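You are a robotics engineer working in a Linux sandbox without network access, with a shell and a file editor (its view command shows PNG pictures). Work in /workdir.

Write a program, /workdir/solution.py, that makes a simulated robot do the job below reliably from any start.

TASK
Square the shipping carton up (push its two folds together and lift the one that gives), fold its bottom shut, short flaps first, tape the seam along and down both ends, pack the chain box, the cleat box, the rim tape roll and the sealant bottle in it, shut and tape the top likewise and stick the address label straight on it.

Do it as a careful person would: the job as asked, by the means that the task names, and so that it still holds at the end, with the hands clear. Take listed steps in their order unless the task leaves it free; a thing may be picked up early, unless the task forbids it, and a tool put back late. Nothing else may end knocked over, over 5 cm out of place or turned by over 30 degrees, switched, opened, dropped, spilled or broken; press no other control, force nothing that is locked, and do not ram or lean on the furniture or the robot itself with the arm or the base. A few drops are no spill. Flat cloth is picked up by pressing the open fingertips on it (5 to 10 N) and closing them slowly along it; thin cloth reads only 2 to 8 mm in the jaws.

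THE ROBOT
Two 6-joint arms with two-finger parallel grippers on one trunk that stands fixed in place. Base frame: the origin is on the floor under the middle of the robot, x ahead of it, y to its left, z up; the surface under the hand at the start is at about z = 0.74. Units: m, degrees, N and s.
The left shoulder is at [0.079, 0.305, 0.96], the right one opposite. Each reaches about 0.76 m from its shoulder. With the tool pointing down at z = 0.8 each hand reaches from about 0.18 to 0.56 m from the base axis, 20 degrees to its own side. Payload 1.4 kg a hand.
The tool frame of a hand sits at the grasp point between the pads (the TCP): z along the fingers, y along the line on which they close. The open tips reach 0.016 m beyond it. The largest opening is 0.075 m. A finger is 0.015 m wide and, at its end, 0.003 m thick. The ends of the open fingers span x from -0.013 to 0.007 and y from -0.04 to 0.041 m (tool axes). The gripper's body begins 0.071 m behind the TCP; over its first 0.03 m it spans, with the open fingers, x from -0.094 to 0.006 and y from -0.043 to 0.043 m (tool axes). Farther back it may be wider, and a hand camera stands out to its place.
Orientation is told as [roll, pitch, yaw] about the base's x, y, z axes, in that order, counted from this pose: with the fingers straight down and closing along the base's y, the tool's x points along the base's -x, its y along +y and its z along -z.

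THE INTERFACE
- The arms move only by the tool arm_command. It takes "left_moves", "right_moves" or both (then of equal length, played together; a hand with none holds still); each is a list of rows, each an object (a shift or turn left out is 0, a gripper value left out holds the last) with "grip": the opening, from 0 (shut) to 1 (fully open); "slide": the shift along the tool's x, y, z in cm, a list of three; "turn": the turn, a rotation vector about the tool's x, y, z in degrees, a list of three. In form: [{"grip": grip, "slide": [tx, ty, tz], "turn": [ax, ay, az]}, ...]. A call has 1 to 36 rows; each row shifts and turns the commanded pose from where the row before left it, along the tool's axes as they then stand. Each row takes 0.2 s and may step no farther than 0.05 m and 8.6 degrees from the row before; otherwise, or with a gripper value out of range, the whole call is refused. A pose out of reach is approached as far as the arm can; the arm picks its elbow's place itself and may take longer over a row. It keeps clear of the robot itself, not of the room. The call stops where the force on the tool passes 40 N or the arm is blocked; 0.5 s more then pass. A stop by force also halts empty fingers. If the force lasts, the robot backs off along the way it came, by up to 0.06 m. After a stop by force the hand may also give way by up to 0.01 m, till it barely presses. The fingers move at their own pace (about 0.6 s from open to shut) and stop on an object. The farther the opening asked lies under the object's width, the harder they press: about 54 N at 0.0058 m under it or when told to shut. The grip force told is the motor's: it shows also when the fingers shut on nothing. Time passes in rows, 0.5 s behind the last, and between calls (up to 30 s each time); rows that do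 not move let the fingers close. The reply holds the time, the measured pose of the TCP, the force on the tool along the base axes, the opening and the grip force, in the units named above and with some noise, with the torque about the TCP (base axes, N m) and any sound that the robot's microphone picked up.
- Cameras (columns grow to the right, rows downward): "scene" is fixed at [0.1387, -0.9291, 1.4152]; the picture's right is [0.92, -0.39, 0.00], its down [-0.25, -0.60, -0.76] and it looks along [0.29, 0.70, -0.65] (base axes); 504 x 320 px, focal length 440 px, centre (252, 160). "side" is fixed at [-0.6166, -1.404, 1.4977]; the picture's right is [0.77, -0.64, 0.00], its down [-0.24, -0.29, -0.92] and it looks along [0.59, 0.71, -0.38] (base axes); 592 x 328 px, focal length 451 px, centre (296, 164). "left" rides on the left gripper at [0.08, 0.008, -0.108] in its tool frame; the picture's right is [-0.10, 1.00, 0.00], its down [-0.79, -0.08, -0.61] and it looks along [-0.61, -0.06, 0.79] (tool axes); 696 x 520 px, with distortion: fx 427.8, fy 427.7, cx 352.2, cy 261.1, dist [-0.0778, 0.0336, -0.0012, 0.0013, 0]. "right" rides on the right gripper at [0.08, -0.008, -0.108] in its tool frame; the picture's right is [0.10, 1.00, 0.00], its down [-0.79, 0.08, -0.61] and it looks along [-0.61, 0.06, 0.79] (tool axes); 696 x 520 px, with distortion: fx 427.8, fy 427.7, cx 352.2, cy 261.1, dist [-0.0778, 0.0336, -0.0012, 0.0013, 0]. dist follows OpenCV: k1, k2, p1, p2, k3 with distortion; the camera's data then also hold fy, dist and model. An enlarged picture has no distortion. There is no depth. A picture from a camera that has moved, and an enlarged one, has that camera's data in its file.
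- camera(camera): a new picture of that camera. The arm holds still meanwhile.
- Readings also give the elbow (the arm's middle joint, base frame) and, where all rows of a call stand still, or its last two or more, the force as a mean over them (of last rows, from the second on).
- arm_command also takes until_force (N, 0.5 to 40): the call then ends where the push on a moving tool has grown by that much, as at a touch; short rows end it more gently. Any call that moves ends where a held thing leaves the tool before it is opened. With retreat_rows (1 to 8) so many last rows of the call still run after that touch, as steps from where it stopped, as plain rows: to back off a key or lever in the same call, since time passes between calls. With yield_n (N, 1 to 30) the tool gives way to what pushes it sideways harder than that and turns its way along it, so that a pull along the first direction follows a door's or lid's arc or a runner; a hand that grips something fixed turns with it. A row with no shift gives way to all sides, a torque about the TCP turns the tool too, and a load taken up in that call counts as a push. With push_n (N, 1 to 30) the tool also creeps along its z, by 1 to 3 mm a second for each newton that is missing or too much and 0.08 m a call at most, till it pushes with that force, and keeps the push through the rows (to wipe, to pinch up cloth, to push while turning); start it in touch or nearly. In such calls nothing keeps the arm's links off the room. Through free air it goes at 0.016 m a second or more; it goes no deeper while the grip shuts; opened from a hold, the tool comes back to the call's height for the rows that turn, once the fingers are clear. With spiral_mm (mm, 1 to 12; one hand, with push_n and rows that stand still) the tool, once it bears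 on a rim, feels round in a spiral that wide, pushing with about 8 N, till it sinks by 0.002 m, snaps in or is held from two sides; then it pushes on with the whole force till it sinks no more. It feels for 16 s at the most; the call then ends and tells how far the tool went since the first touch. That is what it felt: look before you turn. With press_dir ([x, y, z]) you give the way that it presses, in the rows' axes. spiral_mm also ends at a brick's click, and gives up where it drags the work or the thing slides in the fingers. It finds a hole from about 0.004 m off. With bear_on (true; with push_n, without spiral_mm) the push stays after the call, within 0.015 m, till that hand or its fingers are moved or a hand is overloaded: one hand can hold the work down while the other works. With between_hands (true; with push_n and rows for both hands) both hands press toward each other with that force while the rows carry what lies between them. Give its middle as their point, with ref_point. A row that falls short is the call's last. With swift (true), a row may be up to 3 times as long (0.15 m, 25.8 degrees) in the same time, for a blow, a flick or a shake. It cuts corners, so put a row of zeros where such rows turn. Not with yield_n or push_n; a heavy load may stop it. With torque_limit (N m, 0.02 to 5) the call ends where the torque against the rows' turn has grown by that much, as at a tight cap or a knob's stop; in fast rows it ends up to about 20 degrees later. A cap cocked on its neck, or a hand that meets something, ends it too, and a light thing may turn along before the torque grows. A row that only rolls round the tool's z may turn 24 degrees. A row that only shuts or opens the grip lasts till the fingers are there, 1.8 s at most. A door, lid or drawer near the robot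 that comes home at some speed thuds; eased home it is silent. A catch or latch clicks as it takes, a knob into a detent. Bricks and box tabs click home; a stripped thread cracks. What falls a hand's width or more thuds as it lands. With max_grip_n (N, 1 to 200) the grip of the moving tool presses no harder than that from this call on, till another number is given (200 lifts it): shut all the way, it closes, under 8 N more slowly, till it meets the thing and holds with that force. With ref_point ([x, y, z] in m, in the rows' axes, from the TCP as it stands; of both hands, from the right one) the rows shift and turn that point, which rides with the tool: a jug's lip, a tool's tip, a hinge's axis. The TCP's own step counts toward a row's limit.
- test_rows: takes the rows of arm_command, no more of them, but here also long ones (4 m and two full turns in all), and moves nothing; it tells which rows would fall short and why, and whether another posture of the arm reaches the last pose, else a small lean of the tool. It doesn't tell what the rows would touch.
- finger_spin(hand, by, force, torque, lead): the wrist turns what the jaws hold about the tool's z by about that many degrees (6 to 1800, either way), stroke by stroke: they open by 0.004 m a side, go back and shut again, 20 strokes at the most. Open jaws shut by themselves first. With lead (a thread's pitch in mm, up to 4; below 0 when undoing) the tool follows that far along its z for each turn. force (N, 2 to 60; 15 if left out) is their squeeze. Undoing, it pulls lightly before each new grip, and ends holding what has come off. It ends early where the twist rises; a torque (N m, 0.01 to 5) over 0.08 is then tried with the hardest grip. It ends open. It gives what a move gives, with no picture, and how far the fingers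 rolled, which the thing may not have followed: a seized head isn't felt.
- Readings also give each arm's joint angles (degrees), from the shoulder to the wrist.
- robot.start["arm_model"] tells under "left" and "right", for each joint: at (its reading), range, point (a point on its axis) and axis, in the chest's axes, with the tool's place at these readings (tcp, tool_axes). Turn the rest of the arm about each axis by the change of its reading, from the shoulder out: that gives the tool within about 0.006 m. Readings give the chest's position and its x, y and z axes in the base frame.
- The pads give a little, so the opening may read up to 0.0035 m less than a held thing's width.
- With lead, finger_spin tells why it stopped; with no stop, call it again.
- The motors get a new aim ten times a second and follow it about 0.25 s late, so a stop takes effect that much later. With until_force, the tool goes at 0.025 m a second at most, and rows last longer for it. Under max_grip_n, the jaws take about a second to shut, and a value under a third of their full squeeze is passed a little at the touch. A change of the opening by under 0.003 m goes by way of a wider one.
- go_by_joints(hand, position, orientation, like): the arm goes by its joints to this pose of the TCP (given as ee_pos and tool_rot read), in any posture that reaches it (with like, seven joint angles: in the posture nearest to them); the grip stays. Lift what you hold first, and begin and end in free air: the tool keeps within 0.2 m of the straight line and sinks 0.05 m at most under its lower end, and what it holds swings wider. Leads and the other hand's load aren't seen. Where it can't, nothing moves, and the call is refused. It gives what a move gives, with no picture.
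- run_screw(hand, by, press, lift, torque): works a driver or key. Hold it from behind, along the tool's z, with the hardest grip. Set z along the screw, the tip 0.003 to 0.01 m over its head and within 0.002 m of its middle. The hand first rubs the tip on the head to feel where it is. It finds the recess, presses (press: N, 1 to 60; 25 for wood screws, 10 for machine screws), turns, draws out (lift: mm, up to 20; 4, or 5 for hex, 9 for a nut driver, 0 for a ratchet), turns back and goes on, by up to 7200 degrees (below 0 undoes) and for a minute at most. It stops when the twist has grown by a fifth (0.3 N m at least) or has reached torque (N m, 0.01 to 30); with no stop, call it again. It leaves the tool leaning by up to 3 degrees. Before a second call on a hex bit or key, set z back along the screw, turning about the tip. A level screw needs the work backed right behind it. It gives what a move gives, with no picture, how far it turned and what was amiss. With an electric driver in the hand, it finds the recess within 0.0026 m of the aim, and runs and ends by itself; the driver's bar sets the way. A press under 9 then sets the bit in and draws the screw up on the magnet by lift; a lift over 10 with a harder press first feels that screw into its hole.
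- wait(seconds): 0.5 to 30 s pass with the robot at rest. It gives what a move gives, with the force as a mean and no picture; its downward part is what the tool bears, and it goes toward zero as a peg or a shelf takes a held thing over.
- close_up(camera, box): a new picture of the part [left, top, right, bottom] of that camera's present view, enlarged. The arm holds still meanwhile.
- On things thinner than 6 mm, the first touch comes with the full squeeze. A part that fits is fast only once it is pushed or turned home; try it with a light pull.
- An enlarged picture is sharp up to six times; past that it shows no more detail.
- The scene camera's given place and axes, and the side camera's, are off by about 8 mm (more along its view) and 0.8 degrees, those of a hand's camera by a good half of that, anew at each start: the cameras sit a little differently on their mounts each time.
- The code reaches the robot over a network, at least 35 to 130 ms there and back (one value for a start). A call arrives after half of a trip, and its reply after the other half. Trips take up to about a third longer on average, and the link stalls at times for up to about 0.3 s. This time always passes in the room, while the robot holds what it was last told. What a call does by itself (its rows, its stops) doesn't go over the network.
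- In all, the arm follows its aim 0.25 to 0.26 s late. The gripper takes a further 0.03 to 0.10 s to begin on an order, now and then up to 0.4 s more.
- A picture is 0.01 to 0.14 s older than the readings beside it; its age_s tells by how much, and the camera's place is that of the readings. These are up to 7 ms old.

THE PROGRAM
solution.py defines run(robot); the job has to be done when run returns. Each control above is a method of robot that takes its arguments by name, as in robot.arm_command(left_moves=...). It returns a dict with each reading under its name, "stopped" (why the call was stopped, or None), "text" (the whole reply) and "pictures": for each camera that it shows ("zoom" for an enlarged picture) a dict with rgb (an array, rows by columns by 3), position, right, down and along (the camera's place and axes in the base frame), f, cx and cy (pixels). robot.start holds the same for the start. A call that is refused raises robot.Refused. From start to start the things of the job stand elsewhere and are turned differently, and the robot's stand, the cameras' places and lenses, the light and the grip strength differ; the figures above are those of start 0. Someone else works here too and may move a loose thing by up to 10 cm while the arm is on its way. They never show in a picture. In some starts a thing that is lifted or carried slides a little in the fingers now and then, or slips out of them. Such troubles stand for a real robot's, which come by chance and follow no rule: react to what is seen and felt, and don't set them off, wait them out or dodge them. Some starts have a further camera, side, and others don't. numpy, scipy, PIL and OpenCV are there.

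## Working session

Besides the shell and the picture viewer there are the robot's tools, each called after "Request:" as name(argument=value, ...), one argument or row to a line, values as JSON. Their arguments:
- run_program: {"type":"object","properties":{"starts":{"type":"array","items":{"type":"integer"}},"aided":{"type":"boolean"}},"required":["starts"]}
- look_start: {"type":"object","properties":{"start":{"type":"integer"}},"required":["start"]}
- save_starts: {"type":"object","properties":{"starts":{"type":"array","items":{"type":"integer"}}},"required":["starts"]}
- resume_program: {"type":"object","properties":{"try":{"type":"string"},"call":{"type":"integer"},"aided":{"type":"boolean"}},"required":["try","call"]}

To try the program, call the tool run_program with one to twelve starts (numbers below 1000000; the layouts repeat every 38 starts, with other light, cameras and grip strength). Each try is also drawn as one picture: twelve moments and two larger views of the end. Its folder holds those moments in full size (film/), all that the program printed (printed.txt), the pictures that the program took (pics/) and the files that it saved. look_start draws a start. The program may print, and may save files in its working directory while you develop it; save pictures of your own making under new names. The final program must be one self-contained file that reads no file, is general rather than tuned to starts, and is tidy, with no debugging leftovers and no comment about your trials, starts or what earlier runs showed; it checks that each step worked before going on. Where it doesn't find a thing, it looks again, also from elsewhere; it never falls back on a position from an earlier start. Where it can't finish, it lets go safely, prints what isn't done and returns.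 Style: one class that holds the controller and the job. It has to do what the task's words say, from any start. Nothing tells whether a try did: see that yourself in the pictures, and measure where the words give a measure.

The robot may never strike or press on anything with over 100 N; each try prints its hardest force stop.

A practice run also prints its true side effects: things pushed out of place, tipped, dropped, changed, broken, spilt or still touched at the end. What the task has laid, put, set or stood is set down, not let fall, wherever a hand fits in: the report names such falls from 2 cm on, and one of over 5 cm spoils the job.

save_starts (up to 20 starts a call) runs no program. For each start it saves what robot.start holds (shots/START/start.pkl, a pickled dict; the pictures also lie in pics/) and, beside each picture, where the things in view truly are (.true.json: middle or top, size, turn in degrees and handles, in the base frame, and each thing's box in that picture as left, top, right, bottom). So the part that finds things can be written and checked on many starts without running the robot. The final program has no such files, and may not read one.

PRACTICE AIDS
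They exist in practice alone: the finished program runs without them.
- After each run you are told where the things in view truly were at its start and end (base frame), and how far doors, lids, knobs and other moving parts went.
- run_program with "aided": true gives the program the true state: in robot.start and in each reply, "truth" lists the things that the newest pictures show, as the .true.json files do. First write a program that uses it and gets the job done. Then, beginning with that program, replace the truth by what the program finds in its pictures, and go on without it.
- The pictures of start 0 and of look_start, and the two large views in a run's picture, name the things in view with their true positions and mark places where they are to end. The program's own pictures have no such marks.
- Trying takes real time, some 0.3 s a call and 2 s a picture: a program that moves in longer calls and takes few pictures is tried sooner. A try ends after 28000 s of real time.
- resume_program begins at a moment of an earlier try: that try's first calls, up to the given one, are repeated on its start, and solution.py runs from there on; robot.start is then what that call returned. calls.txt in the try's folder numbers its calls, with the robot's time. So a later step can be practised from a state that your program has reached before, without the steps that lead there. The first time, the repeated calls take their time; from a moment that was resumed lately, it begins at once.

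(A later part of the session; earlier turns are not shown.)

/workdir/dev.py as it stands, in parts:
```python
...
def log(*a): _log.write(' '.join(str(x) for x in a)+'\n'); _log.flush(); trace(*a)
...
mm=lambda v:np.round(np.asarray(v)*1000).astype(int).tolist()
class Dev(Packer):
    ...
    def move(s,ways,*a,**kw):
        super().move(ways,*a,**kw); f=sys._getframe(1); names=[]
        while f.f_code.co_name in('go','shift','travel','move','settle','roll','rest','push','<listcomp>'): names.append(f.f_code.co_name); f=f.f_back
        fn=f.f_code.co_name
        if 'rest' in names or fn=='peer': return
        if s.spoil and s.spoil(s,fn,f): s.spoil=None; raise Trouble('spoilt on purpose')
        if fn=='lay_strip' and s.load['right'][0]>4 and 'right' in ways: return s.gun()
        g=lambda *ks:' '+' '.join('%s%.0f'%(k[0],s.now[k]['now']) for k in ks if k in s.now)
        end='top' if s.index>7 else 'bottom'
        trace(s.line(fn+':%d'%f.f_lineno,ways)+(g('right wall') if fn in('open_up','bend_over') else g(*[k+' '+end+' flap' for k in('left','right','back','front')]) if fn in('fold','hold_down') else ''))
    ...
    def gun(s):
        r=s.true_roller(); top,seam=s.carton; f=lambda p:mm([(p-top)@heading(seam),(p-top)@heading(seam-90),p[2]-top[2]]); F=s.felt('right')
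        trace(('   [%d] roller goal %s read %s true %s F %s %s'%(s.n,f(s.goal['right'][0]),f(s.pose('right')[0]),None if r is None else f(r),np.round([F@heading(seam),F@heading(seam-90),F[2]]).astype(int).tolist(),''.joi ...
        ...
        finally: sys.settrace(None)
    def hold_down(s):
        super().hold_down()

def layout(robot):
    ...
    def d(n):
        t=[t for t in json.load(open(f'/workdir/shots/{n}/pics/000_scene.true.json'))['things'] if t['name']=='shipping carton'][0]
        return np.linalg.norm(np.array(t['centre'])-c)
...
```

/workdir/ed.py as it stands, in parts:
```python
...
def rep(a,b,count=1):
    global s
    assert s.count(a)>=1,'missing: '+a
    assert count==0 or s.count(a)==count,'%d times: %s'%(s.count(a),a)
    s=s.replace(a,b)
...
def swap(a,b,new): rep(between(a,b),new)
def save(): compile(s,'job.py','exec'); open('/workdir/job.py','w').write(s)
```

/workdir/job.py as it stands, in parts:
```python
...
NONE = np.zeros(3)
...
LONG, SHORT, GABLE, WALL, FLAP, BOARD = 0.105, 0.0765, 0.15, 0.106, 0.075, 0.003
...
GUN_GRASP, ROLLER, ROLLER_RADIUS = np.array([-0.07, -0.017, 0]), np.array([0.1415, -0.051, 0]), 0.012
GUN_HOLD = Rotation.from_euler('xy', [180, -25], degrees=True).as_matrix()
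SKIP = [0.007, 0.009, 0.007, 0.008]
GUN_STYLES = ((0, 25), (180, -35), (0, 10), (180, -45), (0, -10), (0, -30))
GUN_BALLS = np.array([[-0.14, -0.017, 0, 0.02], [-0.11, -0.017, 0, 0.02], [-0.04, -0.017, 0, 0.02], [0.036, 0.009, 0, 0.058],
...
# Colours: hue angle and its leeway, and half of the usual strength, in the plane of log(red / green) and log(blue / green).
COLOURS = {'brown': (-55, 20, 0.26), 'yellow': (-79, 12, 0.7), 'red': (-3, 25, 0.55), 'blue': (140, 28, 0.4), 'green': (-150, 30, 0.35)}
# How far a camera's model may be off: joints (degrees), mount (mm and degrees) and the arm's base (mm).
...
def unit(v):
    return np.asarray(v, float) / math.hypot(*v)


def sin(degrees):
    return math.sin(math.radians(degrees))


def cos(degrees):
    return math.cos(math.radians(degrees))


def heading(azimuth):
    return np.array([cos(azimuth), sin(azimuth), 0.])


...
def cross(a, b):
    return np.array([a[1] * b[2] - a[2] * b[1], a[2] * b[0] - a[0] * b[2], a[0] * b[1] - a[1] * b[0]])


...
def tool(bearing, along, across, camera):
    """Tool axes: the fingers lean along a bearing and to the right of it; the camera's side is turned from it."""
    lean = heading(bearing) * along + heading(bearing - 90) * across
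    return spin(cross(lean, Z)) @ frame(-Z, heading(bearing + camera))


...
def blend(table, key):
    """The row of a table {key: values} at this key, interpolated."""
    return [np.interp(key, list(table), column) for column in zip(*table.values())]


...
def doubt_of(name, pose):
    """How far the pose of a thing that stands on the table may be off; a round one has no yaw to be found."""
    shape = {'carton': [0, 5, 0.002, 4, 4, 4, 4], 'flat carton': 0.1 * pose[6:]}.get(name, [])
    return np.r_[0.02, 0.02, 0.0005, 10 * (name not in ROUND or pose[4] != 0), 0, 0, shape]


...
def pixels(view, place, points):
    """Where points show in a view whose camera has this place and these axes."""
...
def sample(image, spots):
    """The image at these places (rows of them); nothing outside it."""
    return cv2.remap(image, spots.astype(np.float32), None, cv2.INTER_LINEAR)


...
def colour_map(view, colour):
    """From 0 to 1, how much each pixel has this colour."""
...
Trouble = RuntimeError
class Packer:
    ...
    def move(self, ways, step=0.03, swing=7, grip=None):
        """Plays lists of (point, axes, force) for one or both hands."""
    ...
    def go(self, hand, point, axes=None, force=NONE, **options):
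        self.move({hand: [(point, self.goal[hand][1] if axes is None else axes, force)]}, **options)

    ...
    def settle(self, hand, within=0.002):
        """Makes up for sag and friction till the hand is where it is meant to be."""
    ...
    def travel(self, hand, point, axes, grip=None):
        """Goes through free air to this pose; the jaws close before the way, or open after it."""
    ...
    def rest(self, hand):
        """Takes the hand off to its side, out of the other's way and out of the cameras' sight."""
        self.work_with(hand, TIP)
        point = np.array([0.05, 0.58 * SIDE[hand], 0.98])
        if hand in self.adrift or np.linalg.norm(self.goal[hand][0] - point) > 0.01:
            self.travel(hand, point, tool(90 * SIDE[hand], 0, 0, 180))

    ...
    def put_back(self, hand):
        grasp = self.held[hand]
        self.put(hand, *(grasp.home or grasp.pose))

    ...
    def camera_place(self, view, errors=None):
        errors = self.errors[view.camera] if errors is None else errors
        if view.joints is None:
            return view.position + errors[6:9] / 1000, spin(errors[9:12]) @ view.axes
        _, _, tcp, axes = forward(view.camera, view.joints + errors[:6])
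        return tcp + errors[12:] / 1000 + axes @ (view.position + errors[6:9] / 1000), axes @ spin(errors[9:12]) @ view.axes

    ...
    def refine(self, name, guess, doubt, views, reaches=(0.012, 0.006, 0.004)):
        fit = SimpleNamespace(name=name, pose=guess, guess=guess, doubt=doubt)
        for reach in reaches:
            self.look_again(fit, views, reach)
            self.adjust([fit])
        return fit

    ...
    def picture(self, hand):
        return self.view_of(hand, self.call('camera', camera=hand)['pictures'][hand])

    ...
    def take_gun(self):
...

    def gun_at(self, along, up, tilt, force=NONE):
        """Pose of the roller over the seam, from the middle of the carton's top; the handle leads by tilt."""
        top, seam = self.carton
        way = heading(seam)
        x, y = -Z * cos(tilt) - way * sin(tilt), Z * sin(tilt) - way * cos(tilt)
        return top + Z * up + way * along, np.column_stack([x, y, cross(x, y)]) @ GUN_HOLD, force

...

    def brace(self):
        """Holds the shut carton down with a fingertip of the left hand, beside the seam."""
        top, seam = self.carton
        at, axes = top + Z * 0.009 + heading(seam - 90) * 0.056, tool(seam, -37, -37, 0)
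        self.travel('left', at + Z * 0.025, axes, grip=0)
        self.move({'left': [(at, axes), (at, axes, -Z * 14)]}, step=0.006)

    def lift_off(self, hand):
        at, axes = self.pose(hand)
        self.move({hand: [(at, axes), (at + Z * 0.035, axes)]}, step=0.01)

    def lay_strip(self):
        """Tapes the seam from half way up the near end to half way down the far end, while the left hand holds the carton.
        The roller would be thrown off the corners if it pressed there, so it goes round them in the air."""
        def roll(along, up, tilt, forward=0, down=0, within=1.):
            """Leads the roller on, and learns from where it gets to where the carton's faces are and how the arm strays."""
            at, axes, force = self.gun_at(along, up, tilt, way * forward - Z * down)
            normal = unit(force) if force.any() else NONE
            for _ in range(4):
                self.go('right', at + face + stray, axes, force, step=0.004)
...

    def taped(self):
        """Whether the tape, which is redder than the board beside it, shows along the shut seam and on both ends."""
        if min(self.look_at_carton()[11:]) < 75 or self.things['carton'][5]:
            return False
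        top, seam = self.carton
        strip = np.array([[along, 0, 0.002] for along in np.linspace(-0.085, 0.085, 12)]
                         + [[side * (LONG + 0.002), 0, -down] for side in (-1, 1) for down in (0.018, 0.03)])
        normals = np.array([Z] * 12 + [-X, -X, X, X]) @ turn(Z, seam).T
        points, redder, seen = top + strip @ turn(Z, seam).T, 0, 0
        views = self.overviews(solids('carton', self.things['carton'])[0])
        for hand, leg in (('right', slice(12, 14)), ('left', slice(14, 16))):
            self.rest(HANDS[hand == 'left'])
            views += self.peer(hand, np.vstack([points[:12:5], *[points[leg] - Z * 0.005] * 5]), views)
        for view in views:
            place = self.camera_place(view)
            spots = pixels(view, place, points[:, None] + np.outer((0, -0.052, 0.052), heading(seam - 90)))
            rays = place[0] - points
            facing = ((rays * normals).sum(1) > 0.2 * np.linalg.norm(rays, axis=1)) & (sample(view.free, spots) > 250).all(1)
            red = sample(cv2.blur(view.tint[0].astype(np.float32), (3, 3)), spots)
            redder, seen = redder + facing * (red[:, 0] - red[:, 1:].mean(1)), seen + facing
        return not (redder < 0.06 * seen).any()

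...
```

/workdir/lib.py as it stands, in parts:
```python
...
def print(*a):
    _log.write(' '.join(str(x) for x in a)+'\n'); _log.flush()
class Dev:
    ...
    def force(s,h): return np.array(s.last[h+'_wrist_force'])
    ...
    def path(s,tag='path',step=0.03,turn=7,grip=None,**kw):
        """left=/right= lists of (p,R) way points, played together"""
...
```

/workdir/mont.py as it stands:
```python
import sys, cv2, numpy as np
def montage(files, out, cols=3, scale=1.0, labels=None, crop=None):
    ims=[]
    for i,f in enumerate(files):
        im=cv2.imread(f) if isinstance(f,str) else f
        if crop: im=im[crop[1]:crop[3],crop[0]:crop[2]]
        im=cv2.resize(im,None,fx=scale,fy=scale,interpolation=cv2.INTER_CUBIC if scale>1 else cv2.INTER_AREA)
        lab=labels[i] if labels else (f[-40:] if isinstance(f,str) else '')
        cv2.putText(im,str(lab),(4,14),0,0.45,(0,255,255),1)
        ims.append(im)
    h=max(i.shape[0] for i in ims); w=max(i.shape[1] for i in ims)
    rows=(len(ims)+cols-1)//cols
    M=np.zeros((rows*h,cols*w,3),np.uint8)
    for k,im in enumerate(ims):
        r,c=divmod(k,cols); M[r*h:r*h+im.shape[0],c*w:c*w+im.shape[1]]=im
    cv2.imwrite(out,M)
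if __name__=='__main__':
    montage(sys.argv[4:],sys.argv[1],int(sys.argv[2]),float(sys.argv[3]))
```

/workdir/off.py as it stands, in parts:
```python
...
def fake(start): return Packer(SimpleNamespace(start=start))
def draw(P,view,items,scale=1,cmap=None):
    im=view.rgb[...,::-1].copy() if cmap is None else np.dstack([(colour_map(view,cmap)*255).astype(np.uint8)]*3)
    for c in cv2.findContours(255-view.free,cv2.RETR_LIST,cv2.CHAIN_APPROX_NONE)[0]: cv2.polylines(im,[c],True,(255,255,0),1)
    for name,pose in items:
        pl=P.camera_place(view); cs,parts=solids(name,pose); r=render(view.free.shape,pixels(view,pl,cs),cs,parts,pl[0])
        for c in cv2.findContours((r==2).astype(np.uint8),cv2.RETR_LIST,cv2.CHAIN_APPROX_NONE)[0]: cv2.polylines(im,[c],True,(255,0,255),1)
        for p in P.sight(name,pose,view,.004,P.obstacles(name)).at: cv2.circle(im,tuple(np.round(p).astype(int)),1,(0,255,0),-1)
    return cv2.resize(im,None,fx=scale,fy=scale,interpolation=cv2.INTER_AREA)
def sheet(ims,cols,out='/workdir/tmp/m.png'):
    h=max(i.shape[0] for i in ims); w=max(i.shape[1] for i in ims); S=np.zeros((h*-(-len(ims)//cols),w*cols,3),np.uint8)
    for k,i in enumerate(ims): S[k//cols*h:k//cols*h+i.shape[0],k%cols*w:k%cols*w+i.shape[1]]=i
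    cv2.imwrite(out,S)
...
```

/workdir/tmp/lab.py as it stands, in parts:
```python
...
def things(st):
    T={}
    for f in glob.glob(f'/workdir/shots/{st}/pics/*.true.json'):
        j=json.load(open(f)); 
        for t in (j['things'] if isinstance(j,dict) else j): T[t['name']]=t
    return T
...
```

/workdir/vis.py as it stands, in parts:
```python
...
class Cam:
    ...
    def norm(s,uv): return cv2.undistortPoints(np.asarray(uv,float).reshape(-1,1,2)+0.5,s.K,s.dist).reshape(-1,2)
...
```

View /workdir/tmp/m.png

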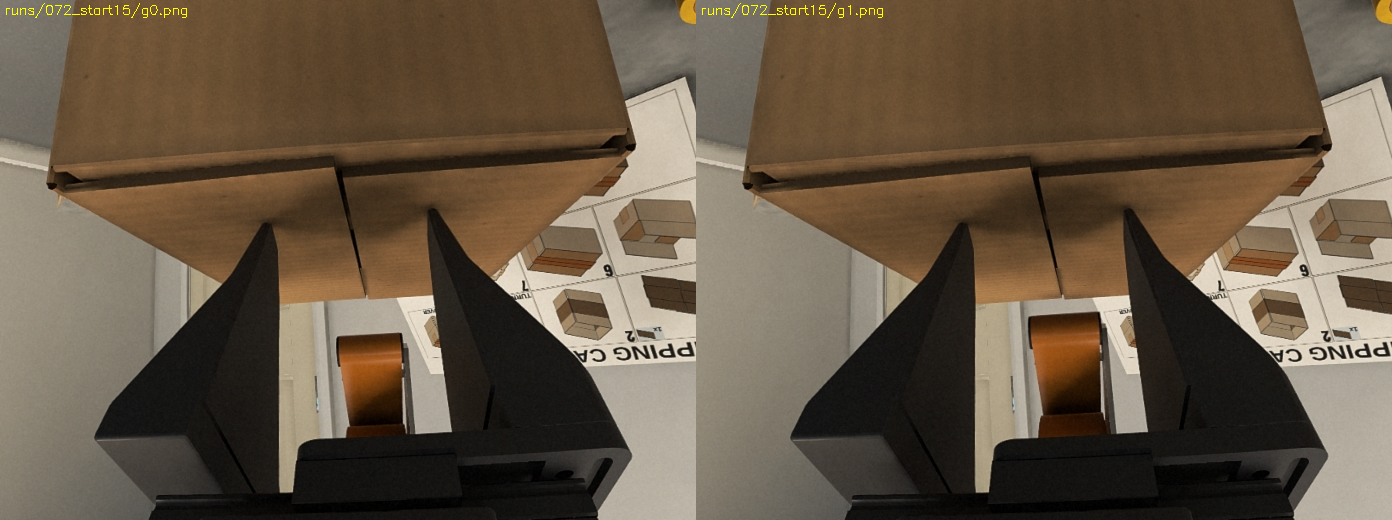

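```bash
cd /workdir; sed -n '787,860p' job.py; sed -n '286,312p' job.py; cat > tmp/rs.py <<'E'
from off import *
import dev
for k in (0,1):
    v,true,pose,carton,place=pickle.load(open(f'/workdir/runs/072_start15/g{k}.pkl','rb'))
    S=pickle.load(open('/workdir/runs/072_start15/state6.pkl','rb')); P=fake(pickle.load(open('/workdir/runs/072_start15/start.pkl','rb')))
    P.errors=S['errors']; P.mount=S['mount']; P.things=S['things']; P.fixtures=S['fixtures']; P.things['carton'][11:]=90
    p0=P.things['carton'].copy(); t=time.time()
    fit=P.refine('carton',p0,doubt_of('carton',p0)/3,[v]); print(time.time()-t,p0,fit.pose,fit.share,fit.visible,fit.unsure,sep='\n')
    top,seam=carton; f=lambda p:np.round(1000*np.array([(p-top)@heading(seam),(p-top)@heading(seam-90),p[2]-top[2]]))
    print('true',f(true),'read',f(pose[0]),'cam',f(place[0]))
    P.things['carton']=fit.pose; top,seam=P.carton
    grid=top-heading(seam)*LONG+np.arange(-.06,.06,.0005)[None,:,None]*heading(seam-90)+np.arange(.08,-.03,-.0005)[:,None,None]*Z
    sp=pixels(v,place,grid); r=sample(v.rgb,sp)[...,::-1]; t0,t1=[sample(a.astype(np.float32),sp) for a in v.tint]
    print([ (round(float(t0[y,x]),2),round(float(t1[y,x]),2)) for y,x in((90,120),(70,120),(40,120),(180,90),(90,30),(90,200))])
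    sheet([draw(P,v,[('carton',fit.pose)]),cv2.resize(r,None,fx=2,fy=2)],2,f'/workdir/tmp/m{k}.png')
E
./py tmp/rs.py; python3 mont.py tmp/m.png 1 0.8 tmp/m0.png tmp/m1.png
```

```text
    def sight(self, name, pose, view, reach, boxes):
        """Finds the thing's outline in a view, within reach (metres) of where this pose would put it and not behind the boxes."""
        place = self.camera_place(view)
        corners, parts = solids(name, pose)
        spots = pixels(view, place, corners)
        scale = view.focal[0] / np.linalg.norm(pose[:3] - place[0])
        image = render(view.free.shape, spots, corners, parts, place[0])
        pieces = [(0, 1, 0.5)]
        for a, b, _ in (part for part in parts if part[2]):
            hull = a + cv2.convexHull(spots[a:b].astype(np.float32), returnPoints=False)[:, 0]
            for i, j in zip(hull, np.roll(hull, -1)):
                count = int(min(np.linalg.norm(spots[j] - spots[i]) / 7 + 0.7, 60))
                pieces += [(i, j, (k + 0.5) / count) for k in range(count)]
        first, second, share = (np.array(column) for column in zip(*pieces))
        mix = np.zeros((len(share), len(corners)))
        mix[range(len(share)), first], mix[range(len(share)), second] = 1 - share, share
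        at, normals = pixels(view, place, mix @ corners), (spots[second] - spots[first]) @ [[0, -1], [1, 0]]
        normals /= np.linalg.norm(normals, axis=1, keepdims=True) + 1e-9
        span = max(reach * scale, 2.5)
        steps = np.arange(-int(2 * span) - 4, int(2 * span) + 5) / 2
        lines = at[:, None] + normals[:, None] * steps[:, None]
        shown = sample(image, at[:, None] + normals[:, None] * [[-1.5], [2]]) == 2
        free = sample(view.free, lines) > 250
        visible = shown[:, 0] & ~shown[:, 1] & free[:, np.abs(steps) <= 3].all(1)
        if boxes and visible.any():
            visible[visible] = ~hidden(mix[visible] @ corners, place[0], boxes)
        if not visible.any():
            return SimpleNamespace(view=view, at=[], visible=0)
        slope = -gaussian_filter1d(sample(colour_map(view, SHAPES[name][0]), lines), 2, axis=1, order=1, mode='nearest')
        slope *= cv2.erode(free.astype(np.uint8), np.ones((1, 7))) * (np.abs(steps) <= span)
        best = np.clip((slope * np.exp(-0.5 * (steps / span) ** 2)).argmax(1), 2, len(steps) - 3)
        peak = np.take_along_axis(slope, best[:, None] + np.arange(-2, 3), 1).clip(1e-9) ** 2
        found = visible & (peak[:, 2] > 0.035 ** 2)
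        at = at + normals * (steps[best] + peak @ np.arange(-2, 3) / peak.sum(1) / 2)[:, None]
        return SimpleNamespace(view=view, place=place, mix=mix[found], at=at[found], normals=normals[found], visible=visible.sum(),
                               noise=max(span / 5, 0.001 * scale, 0.7))

    def adjust(self, fits, cameras=()):
        """Fits the poses of things, and the models of these cameras, to the outlines seen; notes how sure and how good each fit is."""
        def misses(values):
            *poses, rest = np.split(values, ends)
            errors = dict(zip(cameras, rest.reshape(-1, 15)))
            places = {key: self.camera_place(view, errors[view.camera]) for key, view in views.items() if view.camera in errors}
            shapes = [solids(fit.name, pose)[0] for fit, pose in zip(fits, poses)]
            return [np.concatenate([NONE[:0], *(((pixels(s.view, places.get(id(s.view), s.place), s.mix @ corners) - s.at) * s.normals).sum(1)
                                                / s.noise for s in fit.sights if len(s.at))]) for fit, corners in zip(fits, shapes)]

        views, ends = {id(s.view): s.view for fit in fits for s in fit.sights}, np.cumsum([len(fit.pose) for fit in fits])
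        values = np.concatenate([fit.pose for fit in fits] + [self.errors[camera] for camera in cameras])
        usual = np.concatenate([fit.guess for fit in fits] + [np.zeros(15 * len(cameras))])
        spread = np.concatenate([fit.doubt for fit in fits] + [ARM_DOUBT if camera in HANDS else FIXED_DOUBT for camera in cameras])
        units = np.diag(spread)[spread > 0]
        for lenience in (30, 8, 3, 1.5) if cameras and len(fits) == 1 else (3, 1.5):
            miss = np.concatenate(misses(values))
            slopes = np.array([np.concatenate(misses(values + 0.001 * u)) - miss for u in units]) / 0.001
            weights = 0.25 / (1 + (miss / lenience) ** 2) ** 2
            spreads = np.linalg.inv(slopes * weights @ slopes.T + np.eye(len(units)))
            values = values - spreads @ (slopes @ (weights * miss) + (values - usual)[spread > 0] / spread[spread > 0]) @ units
        self.errors.update(zip(cameras, values[ends[-1]:].reshape(-1, 15)))
        for fit, pose, unsure, miss in zip(fits, np.split(values, ends), np.split(np.diag(units.T @ spreads @ units) ** 0.5, ends), misses(values)):
            fit.pose, fit.unsure, fit.visible = pose, max(unsure[:2]), sum(s.visible for s in fit.sights)
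            fit.share = (np.abs(miss) < 3).sum() / max(fit.visible, 12)

    def look_again(self, fit, views, reach):
        boxes = self.obstacles(fit.name) if fit.name != 'fingers' else None
        fit.sights = [self.sight(fit.name, fit.pose, view, reach, boxes) for view in views]

    def refine(self, name, guess, doubt, views, reaches=(0.012, 0.006, 0.004)):
        fit = SimpleNamespace(name=name, pose=guess, guess=guess, doubt=doubt)
        for reach in reaches:
            self.look_again(fit, views, reach)
            self.adjust([fit])
        return fit

    wedge = [[0.007, 0, 0.003], [0.006, 0.0305, -0.068], [0.006, 0, -0.068], [-0.06, 0, -0.068]]
    return [(np.array(part) + Y * opening / 2) * [1, side, 1] for part in (blade, wedge) for side in (1, -1)], []


LABEL = block((-0.038, 0.038), (-0.057, 0.057), [0])
# What can be found in pictures: its colour, and a function that gives its convex parts of that colour and its other parts.
SHAPES = {
    'flat carton': ('brown', tube_shape), 'carton': ('brown', carton_shape), 'sealant bottle': ('green', bottle_shape),
    'fingers': ('black', finger_shape), 'card': ('white', lambda: ([block((0, 0.306), (-0.21, 0.21), (-0.003, 0))], [])),
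    'chain box': ('blue', lambda: box_shape('chain box')), 'cleat box': ('red', lambda: box_shape('cleat box')),
    'rim tape roll': ('yellow', lambda: ([drum(0.0275, (-0.0135, 0.0135))], [])),
    'tape gun': ('red', lambda: ([block((-0.151, -0.023), (-0.0275, -0.0075), (-0.014, 0.016)), drum(0.0354, (0.024, 0.026), 0.0364, 0.01)],
                                 [drum(0.055, (-0.025, 0.024), 0.0364, 0.01)])),
    'address label': ('white', lambda: ([LABEL], [block((-0.06, 0.06), (-0.034, 0.084), (-0.075, 0))])),
    'loose label': ('white', lambda: ([LABEL], []))}


def axes_of(pose):
    """A pose is x, y, z, yaw, pitch and roll, and then whatever else the thing's shape depends on."""
    return spin(Z * pose[3]) @ spin(Y * pose[4]) @ spin(X * pose[5])


def doubt_of(name, pose):
    """How far the pose of a thing that stands on the table may be off; a round one has no yaw to be found."""
    shape = {'carton': [0, 5, 0.002, 4, 4, 4, 4], 'flat carton': 0.1 * pose[6:]}.get(name, [])
    return np.r_[0.02, 0.02, 0.0005, 10 * (name not in ROUND or pose[4] != 0), 0, 0, shape]

0.07176446914672852
[  0.412  -0.146   0.74  137.445   0.      0.      0.075   2.871  -0.     91.94   91.8    90.     90.   ]
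[  0.407  -0.144   0.74  134.322   0.      0.      0.075   2.351  -0.     91.94   91.8    90.389  90.151]
0.12686567164179105
134
0.0011466257886811936
true [-135.   -9.   43.] read [-135.   -0.   44.] cam [213.   8.  46.]
[(0.49, -0.74), (0.55, -1.12), (0.54, -1.1), (0.26, -0.36), (0.03, -0.07), (-0.0, 0.02)]
0.07470488548278809
[  0.412  -0.146   0.74  137.445   0.      0.      0.075   2.871  -0.     91.94   91.8    90.     90.   ]
[  0.407  -0.144   0.74  134.663   0.      0.      0.075   2.291  -0.     91.94   91.8    90.292  90.112]
0.1323529411764706
136
0.0011444489783233231
true [-101.   -9.   29.] read [-101.    1.   30.] cam [212.   8.  46.]
[(0.55, -1.04), (0.56, -1.15), (0.49, -1.08), (0.26, -0.34), (0.02, -0.07), (-0.01, 0.02)]
```

View /workdir/tmp/m.png

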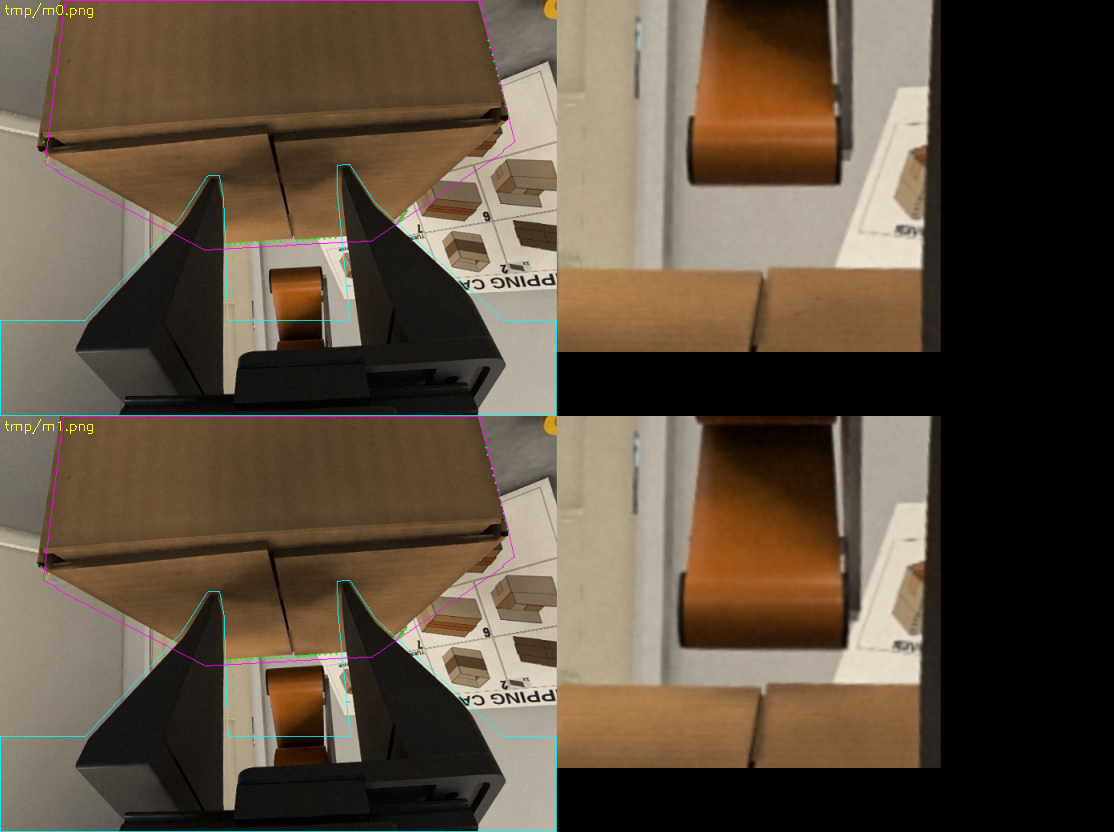

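```bash
cd /workdir; cat ed.py; cat > e1.py <<'E'
from ed import *
rep("SKIP = [0.007, 0.009, 0.007, 0.008]\n","")
rep("GUN_STYLES = ","# The handle's lead by the length of the tape's way from the seam's middle.\nGUN_TILTS = {-0.04: (15,), 0: (22,), 0.035: (30,), 0.07: (43,), 0.095: (50,)}\nGUN_STYLES = ")
rep("COLOURS = {'brown': (-55, 20, 0.26), 'yellow': (-79, 12, 0.7), 'red': (-3, 25, 0.55), 'blue': (140, 28, 0.4), 'green': (-150, 30, 0.35)}",
"""COLOURS = {'brown': (-55, 20, 0.26), 'orange': (-60, 20, 0.5), 'yellow': (-79, 12, 0.7), 'red': (-3, 25, 0.55), 'blue': (140, 28, 0.4),
           'green': (-150, 30, 0.35)}""")
swap("    def gun_at(","    def brace(",'''    def gun_at(self, along, up, tilt):
        """Pose of the roller over the seam, from the middle of the carton's top; the handle leads by tilt."""
        top, seam = self.carton
        way = heading(seam)
        x, y = -Z * cos(tilt) - way * sin(tilt), Z * sin(tilt) - way * cos(tilt)
        return top + Z * up + way * along, np.column_stack([x, y, cross(x, y)]) @ GUN_HOLD

    def hold_down(self):
        """Presses both long flaps shut with the open fingers of the left hand, toward the far end of the seam."""
        top, seam = self.carton
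        at, axes = top + Z * 0.008 + heading(seam) * 0.05, tool(seam, -40, 0, 0)
        self.travel('left', at + Z * 0.07, axes, grip=0.7)
        self.move({'left': [(at + Z * up, axes, -(Z + heading(seam) / 7) * force) for up, force in ((0.03, 0), (0.016, 5), (0.008, 9), (0, 14))]},
                  step=0.005)
        if self.pose('left')[0][2] > at[2] + 0.012:
            raise Trouble('the long flaps do not lie flat')
        self.things['carton'][11:] = 90

''')
swap("    def lay_strip(","    def taped(",'''    def sight_roller(self):
        """Shows the roller to the camera of the hand that holds the flaps, and gives how far it is read to be from where it is seen."""
        top, seam = self.carton
        self.travel('right', *self.gun_at(-LONG - ROLLER_RADIUS, 0.04, 15))
        self.settle('right')
        view, aside = self.picture('left'), heading(seam - 90)
        across, up = np.arange(-0.06, 0.06, 0.0005), np.arange(0.07, -0.03, -0.0005)
        spots = pixels(view, self.camera_place(view), top - heading(seam) * LONG + across[:, None] * aside + up[:, None, None] * Z)
        band = np.pad(np.ones((20, 100), np.float32), ((0, 10), (8, 8)))
        _, match, _, (left, row) = cv2.minMaxLoc(cv2.matchTemplate(sample(colour_map(view, 'orange'), spots), band, cv2.TM_CCOEFF_NORMED))
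        edge = 110 + gaussian_filter1d(sample(colour_map(view, 'brown'), spots)[110:175, 70:170].mean(1), 1.5, order=1).argmax()
        shade = np.log(sample(view.rgb, spots)[edge + 5:edge + 17].mean((0, 2)) + 5)
        slit = (gaussian_filter1d(shade, 8) - gaussian_filter1d(shade, 1.5))[80:160]
        middle = across[80 + slit.argmax()] * (slit.max() > 0.1)
        seen = [across[left + 58] - middle, up[row + 20] - up[edge] + ROLLER_RADIUS + BOARD / 2]
        off = np.array([aside, Z]) @ (self.pose('right')[0] - top) - seen
        if match < 0.65 or np.abs(off).max() > 0.025:
            raise Trouble('the tape gun does not sit in the hand as it should')
        return off @ [aside, Z]

    def lay_strip(self):
        """Tapes the seam from half way up the near end to half way down the far end, while the left hand holds the carton."""
        def lead(along, up, tilt, force=NONE, within=1.):
            """Leads the roller on, and learns from where it gets to where the carton's faces are and how the arm strays."""
            (at, axes), normal = self.gun_at(along, up, tilt), unit(force) if force.any() else NONE
            for _ in range(4):
                self.move({'right': [(at + face + stray, axes, force)], 'left': [(*hold[:2], hold[2] - way * 0.6 * max(force @ way, 0))]},
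                          step=0.004)
                miss = self.pose('right')[0] - at - face
                sunk = miss @ normal
                miss -= normal * sunk
                if np.linalg.norm(miss) > 0.035:
                    raise Trouble('the tape gun is caught')
                face[:] += normal * np.clip(sunk, -0.006, 0.006) * (np.linalg.norm(miss) < 0.015 and within == 1)
                stray[:] = np.clip(stray - normal * (stray @ normal) - 0.6 * miss, -0.015, 0.015)
                if np.linalg.norm(miss - aside * (miss @ aside)) < within:
                    break

        def roll(length, clear=0., within=1., tilt=None):
            """Presses the roller on at this length of the tape's way from the seam's middle, or holds it clear of that spot."""
            side, down, tilt = np.sign(length), abs(length) - edge, tilt or blend(GUN_TILTS, length)[0]
            if down > 0:
                lead(side * (edge + ROLLER_RADIUS + clear), BOARD / 2 - down, tilt, -way * side * 5 * (not clear), within)
            else:
                lead(length, BOARD / 2 + ROLLER_RADIUS + clear, tilt, -Z * 7 * (not clear), within)

        def stroke(*lengths):
            """Rolls through these lengths, and tells whether tape was heard to come off the roll."""
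            self.heard = ''
            for length in lengths:
                roll(length)
            if 'snap' in self.heard and length < edge + 0.03:
                raise Trouble('the tape has torn')
            return 'rip' in self.heard

        def hop(start, end):
            """Goes round a corner in the air, for a roller that pressed there would be thrown off."""
            roll(start, 0.004)
            lead(np.sign(start) * (edge + ROLLER_RADIUS + 0.007), BOARD / 2 + ROLLER_RADIUS + 0.006, blend(GUN_TILTS, start)[0])
            roll(end, 0.004, 0.003)

        def take_round(corner):
            for skip in (0.006, 0.003, 0.001):
                roll(corner - skip, 0, 0.003)
                hop(corner - skip, corner + skip)
                if stroke(corner + skip, corner + 0.022, corner + 0.04):
                    return
                hop(corner + 0.04, corner - 0.025)
                roll(corner - 0.025)
            raise Trouble('the tape does not follow round the corner')

        way, aside, edge = heading(self.carton[1]), heading(self.carton[1] - 90), LONG + BOARD / 2
        self.take_gun()
        self.hold_down()
        hold, face, stray = self.goal['left'], self.sight_roller(), np.zeros(3)
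        at, axes = self.gun_at(-edge - ROLLER_RADIUS - 0.025, -0.044, 15)
        self.travel('right', at + face, axes)
        for _ in range(3):
            roll(-edge - 0.045, 0.006, 0.003)
            if stroke(-edge - 0.045, -edge - 0.027, -edge - 0.009):
                break
            roll(-edge - 0.009, 0.006)
        else:
            raise Trouble('the tape does not stick')
        take_round(-edge)
        roll(-0.04)
        self.lift_off('left')
        self.brace()
        hold = self.goal['left']
        if not stroke(0, 0.035, 0.07):
            raise Trouble('the tape does not follow the roller')
        take_round(edge)
        roll(edge + 0.053, 0, 0.005)
        for tilt in (35, 27, 20):
            if 'snap' not in self.heard:
                roll(edge + 0.053, tilt=tilt)
        self.strips += 1
        self.go('right', *self.gun_at(edge + 0.05, -0.04, 25), step=0.008)
        self.lift_off('left')
        self.rest('left')
        self.put_back('right')

''')
rep("return not (redder < 0.06 * seen).any()","return not (redder < 0.02 * seen).any()")
save()
E
python3 e1.py
python3 - <<'E'
s=open('/workdir/dev.py').read()
s=s.replace("'settle','roll','rest'","'settle','roll','lead','stroke','hop','take_round','rest'")
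s=s.replace("""    def hold_down(s):
        super().hold_down()
""","""    def sight_roller(s):
        def tracer(f,ev,arg):
            if f.f_code.co_name!='sight_roller' or 'job.py' not in f.f_code.co_filename: return None
            if ev=='return' and 'off' in f.f_locals:
                L=f.f_locals; log('   [%d] sight match %.2f seen %s off %s edge %s slit %.2f at %s'%(s.n,L['match'],mm(L['seen']),mm(L['off']),mm(L['up'][L['edge']]),L['slit'].max(),mm(L['middle']))); s.gun()
                cv2.imwrite('sight%d.png'%s.n,sample(L['view'].rgb,L['spots'])[...,::-1])
            return tracer
        sys.settrace(tracer)
        try: return super().sight_roller()
        finally: sys.settrace(None)
""")
open('/workdir/dev.py','w').write(s)
E
cat > solution.py <<'E'
import sys; sys.path.insert(0,'/workdir')
from dev import *
def run(robot):
    Dev(robot,resume=('070_start15',6),last=6,tries=2).run()
E
python3 -c "import job"; cat tmp/sw.py; python3 - <<'E'
import json,numpy as np
G=[]
for n in range(38):
    T=json.load(open(f'/workdir/shots/{n}/pics/000_scene.true.json'))['things']
    g=[t for t in T if 'gun' in t['name']]
    if g: G.append([*g[0]['centre'][:2],g[0]['yaw']])
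G=np.array(G); print(len(G),G.min(0),G.max(0)); print(np.round(G[np.argsort(np.hypot(G[:,0]-.06,G[:,1]+.3))][::4],2).tolist()); print([t['name'] for t in T])
E
```

```text
"""edit helper: from ed import *; rep(a,b); save()"""
s=open('/workdir/job.py').read()
def rep(a,b,count=1):
    global s
    assert s.count(a)>=1,'missing: '+a
    assert count==0 or s.count(a)==count,'%d times: %s'%(s.count(a),a)
    s=s.replace(a,b)
def between(a,b):
    i=s.index(a); return s[i:s.index(b,i)]
def swap(a,b,new): rep(between(a,b),new)
def save(): compile(s,'job.py','exec'); open('/workdir/job.py','w').write(s)
from off import *
np.set_printoptions(precision=2,suppress=True,linewidth=160)
R=Rec('070_start15'); P=R.P; P.__dict__.update(pickle.load(open('runs/070_start15/state6.pkl','rb')))
g=P.working_grasp(P.gun_home); P.point['right']=TIP
q0=P.solve('right',g.pose[0]+Z*.07,g.pose[1])[0]
P.point['right']=(ROLLER-GUN_GRASP)@GUN_HOLD
q1=P.solve('right',*P.gun_at(-.105,.035,15)[:2])[0]; q2=P.solve('right',*P.gun_at(-.14,-.045,15)[:2])[0]
print(q0,q1,q2)
P.point['right']=NONE
def show(q,m=0):
    p,A=P.place('right',q); G=A@GUN_HOLD.T; c=p-G@GUN_GRASP
    print(q.round(),'m%.0f'%m,'grasp',p,'r%.2f'%np.hypot(*(p[:2]-[.06,-.3])),'mid',c,'gx %.0f/%.0f'%(azimuth(G[:,0]),np.degrees(np.arcsin(G[2,0]))),'gz.z %.2f'%G[2,2])
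for a in np.linspace(0,1,6): show(q0+(q1-q0)*a)
(p0,A0),(p1,A1)=P.place('right',q0),P.place('right',q1)
for a in np.linspace(0,1,6): show(*P.solve('right',p0+(p1-p0)*a,A0@spin(turn_between(A0,A1)*a)))Traceback (most recent call last):
  File "<stdin>", line 7, in <module>
    return umr_minimum(a, axis, None, out, keepdims, initial, where)
ValueError: zero-size array to reduction operation minimum which has no identity
```

Request:
resume_program(
  try="070_start15",
  call=272,
  aided=true,
)

```text
start 15: the program ran to its end; ended at 834 s after 111 calls; force stops 0; side effects: none; picture: runs/073_start15/film.png
truly, at the start (base frame, m): shipping carton middle [0.473, -0.178, 0.742], turned -61.0 degrees; chain box middle [0.462, 0.095, 0.754], turned 161.0 degrees; shipping carton inside top [0.432, -0.201, 0.818], turned -61.0 degrees; cleat box middle [0.535, 0.202, 0.753], turned 124.0 degrees; rim tape roll middle [0.592, 0.025, 0.753], turned -159.0 degrees; sealant bottle middle [0.426, 0.014, 0.777], turned -99.0 degrees; address label middle [0.69, 0.113, 0.815], turned -87.0 degrees; shipping carton left bottom flap middle [0.382, -0.194, 0.748], turned to 0.0 degrees (shut 90.0, open 0.0); shipping carton front bottom flap middle [0.394, -0.223, 0.742], turned to 0.0 degrees (shut 90.0, open 0.0); shipping carton left wall middle [0.459, -0.152, 0.748], turned to 2.0 degrees (shut 90.0, open 0.0); pad pin middle [0.515, 0.349, 0.766], turned 14.0 degrees; shipping carton left top flap middle [0.535, -0.109, 0.748], turned to 0.0 degrees (shut 90.0, open 0.0); shipping carton back bottom flap middle [0.467, -0.353, 0.751], turned to 0.0 degrees (shut 90.0, open 0.0); shipping carton front top flap middle [0.553, -0.133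, 0.742], turned to 0.0 degrees (shut 90.0, open 0.0); pin board middle [0.55, 0.345, 0.754], turned -90.0 degrees; transport wedge middle [0.585, 0.344, 0.779], turned -90.0 degrees
truly, at the end (base frame, m): shipping carton middle [0.373, -0.209, 0.869], turned -39.0 degrees; chain box middle [0.448, 0.119, 0.754], turned -180.0 degrees; shipping carton inside top [0.422, -0.149, 0.916], turned -39.0 degrees; cleat box middle [0.535, 0.202, 0.753], turned 124.0 degrees; rim tape roll middle [0.592, 0.025, 0.753], turned -159.0 degrees; sealant bottle middle [0.386, 0.201, 0.777], turned -70.0 degrees; address label middle [0.69, 0.113, 0.815], turned -87.0 degrees
truly, parts that move: shipping carton left bottom flap turns from 90 (shut) to 0 (open) degrees: 0 at the start, 0 to 93.6 on the way, 93.6 at the end; shipping carton front bottom flap turns from 90 (shut) to 0 (open) degrees: 0 at the start, 0 to 90.4 on the way, 90.3 at the end; shipping carton left wall turns from 90 (shut) to 0 (open) degrees: 2 at the start, 2 to 87.5 on the way, 87.5 at the end; shipping carton left top flap turns from 90 (shut) to 0 (open) degrees: 0 at the start, 0 to 0 on the way, 0 at the end; shipping carton back bottom flap turns from 90 (shut) to 0 (open) degrees: 0 at the start, 0 to 90.4 on the way, 90.3 at the end; shipping carton front top flap turns from 90 (shut) to 0 (open) degrees: 0 at the start, 0 to 0.5 on the way, 0.3 at the end; shipping carton back wall turns from 90 (shut) to 0 (open) degrees: 92.6 at the start, 92.5 to 92.6 on the way, 92.5 at the end; shipping carton right bottom flap turns from 90 (shut) to 0 (open) degrees: 91.9 at the start, 91.9 to 91.9 on the way, 91.9 at the end
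```

```bash
cd /workdir; cat runs/073_start15/log.txt | cut -c1-200; grep roller runs/073_start15/trace.txt | cut -c4-120 | head -70
```

```text
resumed 577.2 577.7
== 6 tape the bottom [call 272, t 578, real 0, cpu 0]
   [278] found carton 4v 0.90/589 u0.3 [413 -145 740] 137 [3 1 92 92 53 53] err [2 1 -1] 0.5
   [284] found tape gun 3v 0.96/214 u0.4 [551 -579 771] 10  err [-2 1 2] 0.2
   take right tape gun [489, -606, 753] open 75 worth 4.8
   [286] glance tape gun 1v 1.00/101 u0.6 [553 -578 771] 10  err [-1 2 2] -0.1
   [303] sight match 0.95 seen [-1, 43] off [-2, -1] edge -8 slit 0.26 at -2
   put right tape gun [491, -604, 753]
   [363] found carton 4v 0.90/598 u0.3 [420 -154 741] 141 [2 0 92 92 88 88] err [2 1 0] -0.3
   tape [26 26 25 26 25 24 24 22 21 19 25 24  0  0 27 28] [4 4 4 4 4 4 4 4 4 3 2 2 0 0 1 1]
   [379] found tape gun 3v 1.00/217 u0.4 [557 -557 770] 25  err [0 3 1] 0.1
        fB=90 rB=92 fT=0 rT=-0 rW=88 ([373, -209, 869], -39.0, 90)
== end call 379
The carton is packed, taped and labelled.
finished t 834 real 211 cpu 8 mem 127
[299] sight_roller:1564 |r [501 -222 959] e[2 2 -2] a0 F[0 0 1] w22
[300] sight_roller:1565 |r [499 -223 960] e[1 1 -1] a0 F[-1 -1 1] w22
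[301] sight_roller:1565 |r [499 -227 961] e[0 -2 0] a1 F[-1 -1 1] w22
[302] sight_roller:1565 |r [498 -227 962] e[-1 -2 1] a1 F[0 0 1] w22
[303] roller goal [-117 0 40] read [-118 -2 41] true [-117 -8 40] F [0 0 1] 
[304] roller goal [-144 -2 -45] read [-143 1 -45] true [-144 -1 -49] F [0 0 0] 
[305] roller goal [-124 -2 -45] read [-129 2 -43] true [-128 -2 -47] F [0 -1 1] 
[306] roller goal [-122 -4 -45] read [-125 0 -46] true [-127 -4 -49] F [0 -1 1] 
[307] roller goal [-116 -5 -45] read [-117 -3 -45] true [-117 -6 -50] F [5 0 0] 
[308] roller goal [-117 -4 -26] read [-117 -6 -29] true [-119 -9 -33] F [5 0 0]  rip
[309] roller goal [-117 -2 -6] read [-117 -4 -10] true [-118 -8 -14] F [5 0 0]  rip
[310] roller goal [-117 0 -2] read [-117 -4 -8] true [-117 -8 -12] F [5 0 1] 
[311] roller goal [-121 1 -1] read [-122 5 1] true [-122 2 -3] F [0 0 0] 
[312] roller goal [-124 -3 19] read [-124 1 19] true [-124 -2 16] F [0 0 0] 
[313] roller goal [-100 -5 17] read [-107 0 19] true [-110 -5 13] F [1 -1 1] 
[314] roller goal [-95 -6 15] read [-106 -1 20] true [-107 -5 14] F [1 0 0] 
[315] roller goal [-91 -6 12] read [-102 3 21] true [-105 -3 14] F [0 -1 0] 
[316] roller goal [-89 -9 10] read [-100 2 21] true [-101 -3 14] F [0 0 -1] 
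[317] roller goal [-89 -11 3] read [-103 6 26] true [-102 2 14] F [0 0 -9]  rip
[318] roller goal [-74 -14 18] read [-101 -7 24] true [-101 -12 14] F [2 -1 -5] 
[319] roller goal [-49 -7 18] read [-70 -3 24] true [-71 -8 15] F [1 -1 -6]  rip
[320] roller goal [-21 -5 24] read [-35 -3 24] true [-36 -9 14] F [1 -1 -5]  rip
[325] roller goal [16 -4 24] read [5 -5 23] true [5 -10 14] F [1 -1 -5]  rip rip
[326] roller goal [49 -2 23] read [41 -6 23] true [37 -11 14] F [1 0 -6]  rip rip
[327] roller goal [81 0 23] read [73 -7 20] true [67 -12 13] F [1 -1 -6]  rip rip
[328] roller goal [111 4 20] read [100 -4 19] true [93 -6 13] F [1 0 -6]  rip rip
[329] roller goal [112 5 24] read [113 7 21] true [107 5 18] F [0 0 1] 
[330] roller goal [130 0 28] read [130 3 27] true [124 1 22] F [1 -2 1] 
[331] roller goal [125 -3 4] read [127 2 3] true [124 0 -3] F [1 -2 1] 
[332] roller goal [122 -6 3] read [127 1 3] true [125 -1 -3] F [0 -1 0] 
[333] roller goal [120 -7 3] read [127 1 2] true [124 -2 -3] F [0 -1 0] 
[334] roller goal [118 -8 3] read [128 0 2] true [123 -3 -3] F [-1 0 0] 
[335] roller goal [111 -9 4] read [114 -4 4] true [111 -8 -4] F [-4 -1 0]  rip
[336] roller goal [114 -8 -13] read [114 -4 -10] true [110 -7 -18] F [-4 -1 0]  rip
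[337] roller goal [114 -7 -34] read [114 -4 -29] true [111 -6 -38] F [-5 0 -1]  rip
[338] roller goal [114 -5 -48] read [113 -2 -43] true [112 -4 -53] F [-5 0 -1] 
[339] roller goal [114 -5 -49] read [115 1 -45] true [113 -2 -54] F [-5 -1 -1]  snap
[340] roller goal [156 0 -40] read [157 5 -39] true [159 2 -46] F [1 -2 2] 
```

```bash
cd /workdir; cat tmp/lay.py | head -20; cat > tmp/g.py <<'E'
from off import *
G=[]
for n in range(38):
    T=things(n); g=T.get('red tape gun')
    if g: G.append([n,*g['centre'][:2],g['yaw']])
G=np.array(G); print(len(G),G.min(0),G.max(0)); print(np.round(G[np.argsort(np.hypot(G[:,1]-.06,G[:,2]+.3))][::3],2).tolist())
E
./py tmp/g.py; ./py tmp/sw.py; python3 mont.py tmp/m.png 2 1 shots/15/pics/000_side.png shots/4/pics/000_side.png shots/15/pics/000_scene.png runs/073_start15/sight*.png
```

```text
import json,glob,numpy as np,cv2
def things(s):
    T={}
    for f in sorted(glob.glob(f'/workdir/shots/{s}/pics/*.true.json')):
        for t in json.load(open(f))['things']: T[t['name']]=t
    return T
if __name__=='__main__':
  ims=[]
  for s in range(38):
    T=things(s); im=np.full((150,310,3),255,np.uint8); k=230
    px=lambda p:(int((0.5-p[1])*k),int((0.8-p[0])*k))
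    def rect(c,sz,yaw,col):
        a=np.radians(yaw); u=np.array([np.cos(a),np.sin(a)]); v=np.array([-u[1],u[0]]); c=np.array(c[:2])
        cv2.polylines(im,[np.array([px(c+u*sz[0]/2*i+v*sz[1]/2*j) for i,j in((1,1),(1,-1),(-1,-1),(-1,1))])],True,col,1)
    for n,t in T.items():
        if 'size' not in t or 'centre' not in t: continue
        col={'chain box':(255,0,0),'cleat box':(0,0,255),'rim tape roll':(0,200,230),'sealant bottle':(0,160,0),'address label':(200,0,200),'red tape gun':(0,0,150)}.get(n,(120,120,120))
        if n=='shipping carton':
            a=np.radians(t['yaw']); rect(np.array(t['centre'][:2])+.075*np.array([np.cos(a),np.sin(a)]),(.36,.256),t['yaw'],(0,100,180))
        else: rect(t['centre'],t['size'],t.get('yaw',0),col)
[-45.88  56.84  62.16  52.78  66.31 109.78] [  3.4   -0.85  85.74  34.4   56.53 -33.67] [ -0.79   1.91 101.11  17.77  52.9  -36.23]
[-46.  57.  62.  53.  66. 110.] m0 grasp [ 0.49 -0.61  0.84] r0.53 mid [ 0.54 -0.56  0.84] gx 26/0 gz.z 1.00
[-36.  45.  67.  49.  64.  81.] m0 grasp [ 0.53 -0.51  0.92] r0.51 mid [ 0.55 -0.44  0.91] gx 62/-2 gz.z 0.92
[-26.  34.  72.  45.  62.  52.] m0 grasp [ 0.54 -0.42  0.99] r0.49 mid [ 0.52 -0.36  0.95] gx 93/-18 gz.z 0.71
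[-16.  22.  76.  42.  60.  24.] m0 grasp [ 0.53 -0.34  1.05] r0.47 mid [ 0.5  -0.31  0.99] gx 118/-42 gz.z 0.42
[-6. 11. 81. 38. 58. -5.] m0 grasp [ 0.51 -0.27  1.11] r0.45 mid [ 0.49 -0.27  1.03] gx 144/-72 gz.z 0.16
[  3.  -1.  86.  34.  57. -34.] m0 grasp [ 0.47 -0.2   1.17] r0.42 mid [ 0.5  -0.23  1.11] gx -43/-75 gz.z 0.00
[-46.  57.  62.  53.  66. 110.] m8 grasp [ 0.49 -0.61  0.84] r0.53 mid [ 0.54 -0.56  0.84] gx 26/0 gz.z 1.00
[-39.  43.  72.  65.  61. 141.] m-23 grasp [ 0.48 -0.53  0.91] r0.48 mid [ 0.55 -0.5   0.9 ] gx 6/-5 gz.z 0.93
[-32.  31.  77.  73.  51. 176.] m-58 grasp [ 0.48 -0.44  0.97] r0.45 mid [ 0.55 -0.45  0.96] gx -12/-17 gz.z 0.72
[ -23.   18.   83.   68.   41. -141.] m-23 grasp [ 0.48 -0.36  1.04] r0.42 mid [ 0.54 -0.38  1.01] gx -27/-34 gz.z 0.45
[-11.   5.  89.  48.  41. -84.] m34 grasp [ 0.48 -0.28  1.1 ] r0.42 mid [ 0.52 -0.31  1.06] gx -38/-54 gz.z 0.18
[  3.  -1.  86.  34.  57. -34.] m54 grasp [ 0.47 -0.2   1.17] r0.42 mid [ 0.5  -0.23  1.11] gx -43/-75 gz.z 0.00Traceback (most recent call last):
  File "/workdir/tmp/g.py", line 6, in <module>
    G=np.array(G); print(len(G),G.min(0),G.max(0)); print(np.round(G[np.argsort(np.hypot(G[:,1]-.06,G[:,2]+.3))][::3],2).tolist())
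                                ~~~~~^^^
    return umr_minimum(a, axis, None, out, keepdims, initial, where)
ValueError: zero-size array to reduction operation minimum which has no identity
```

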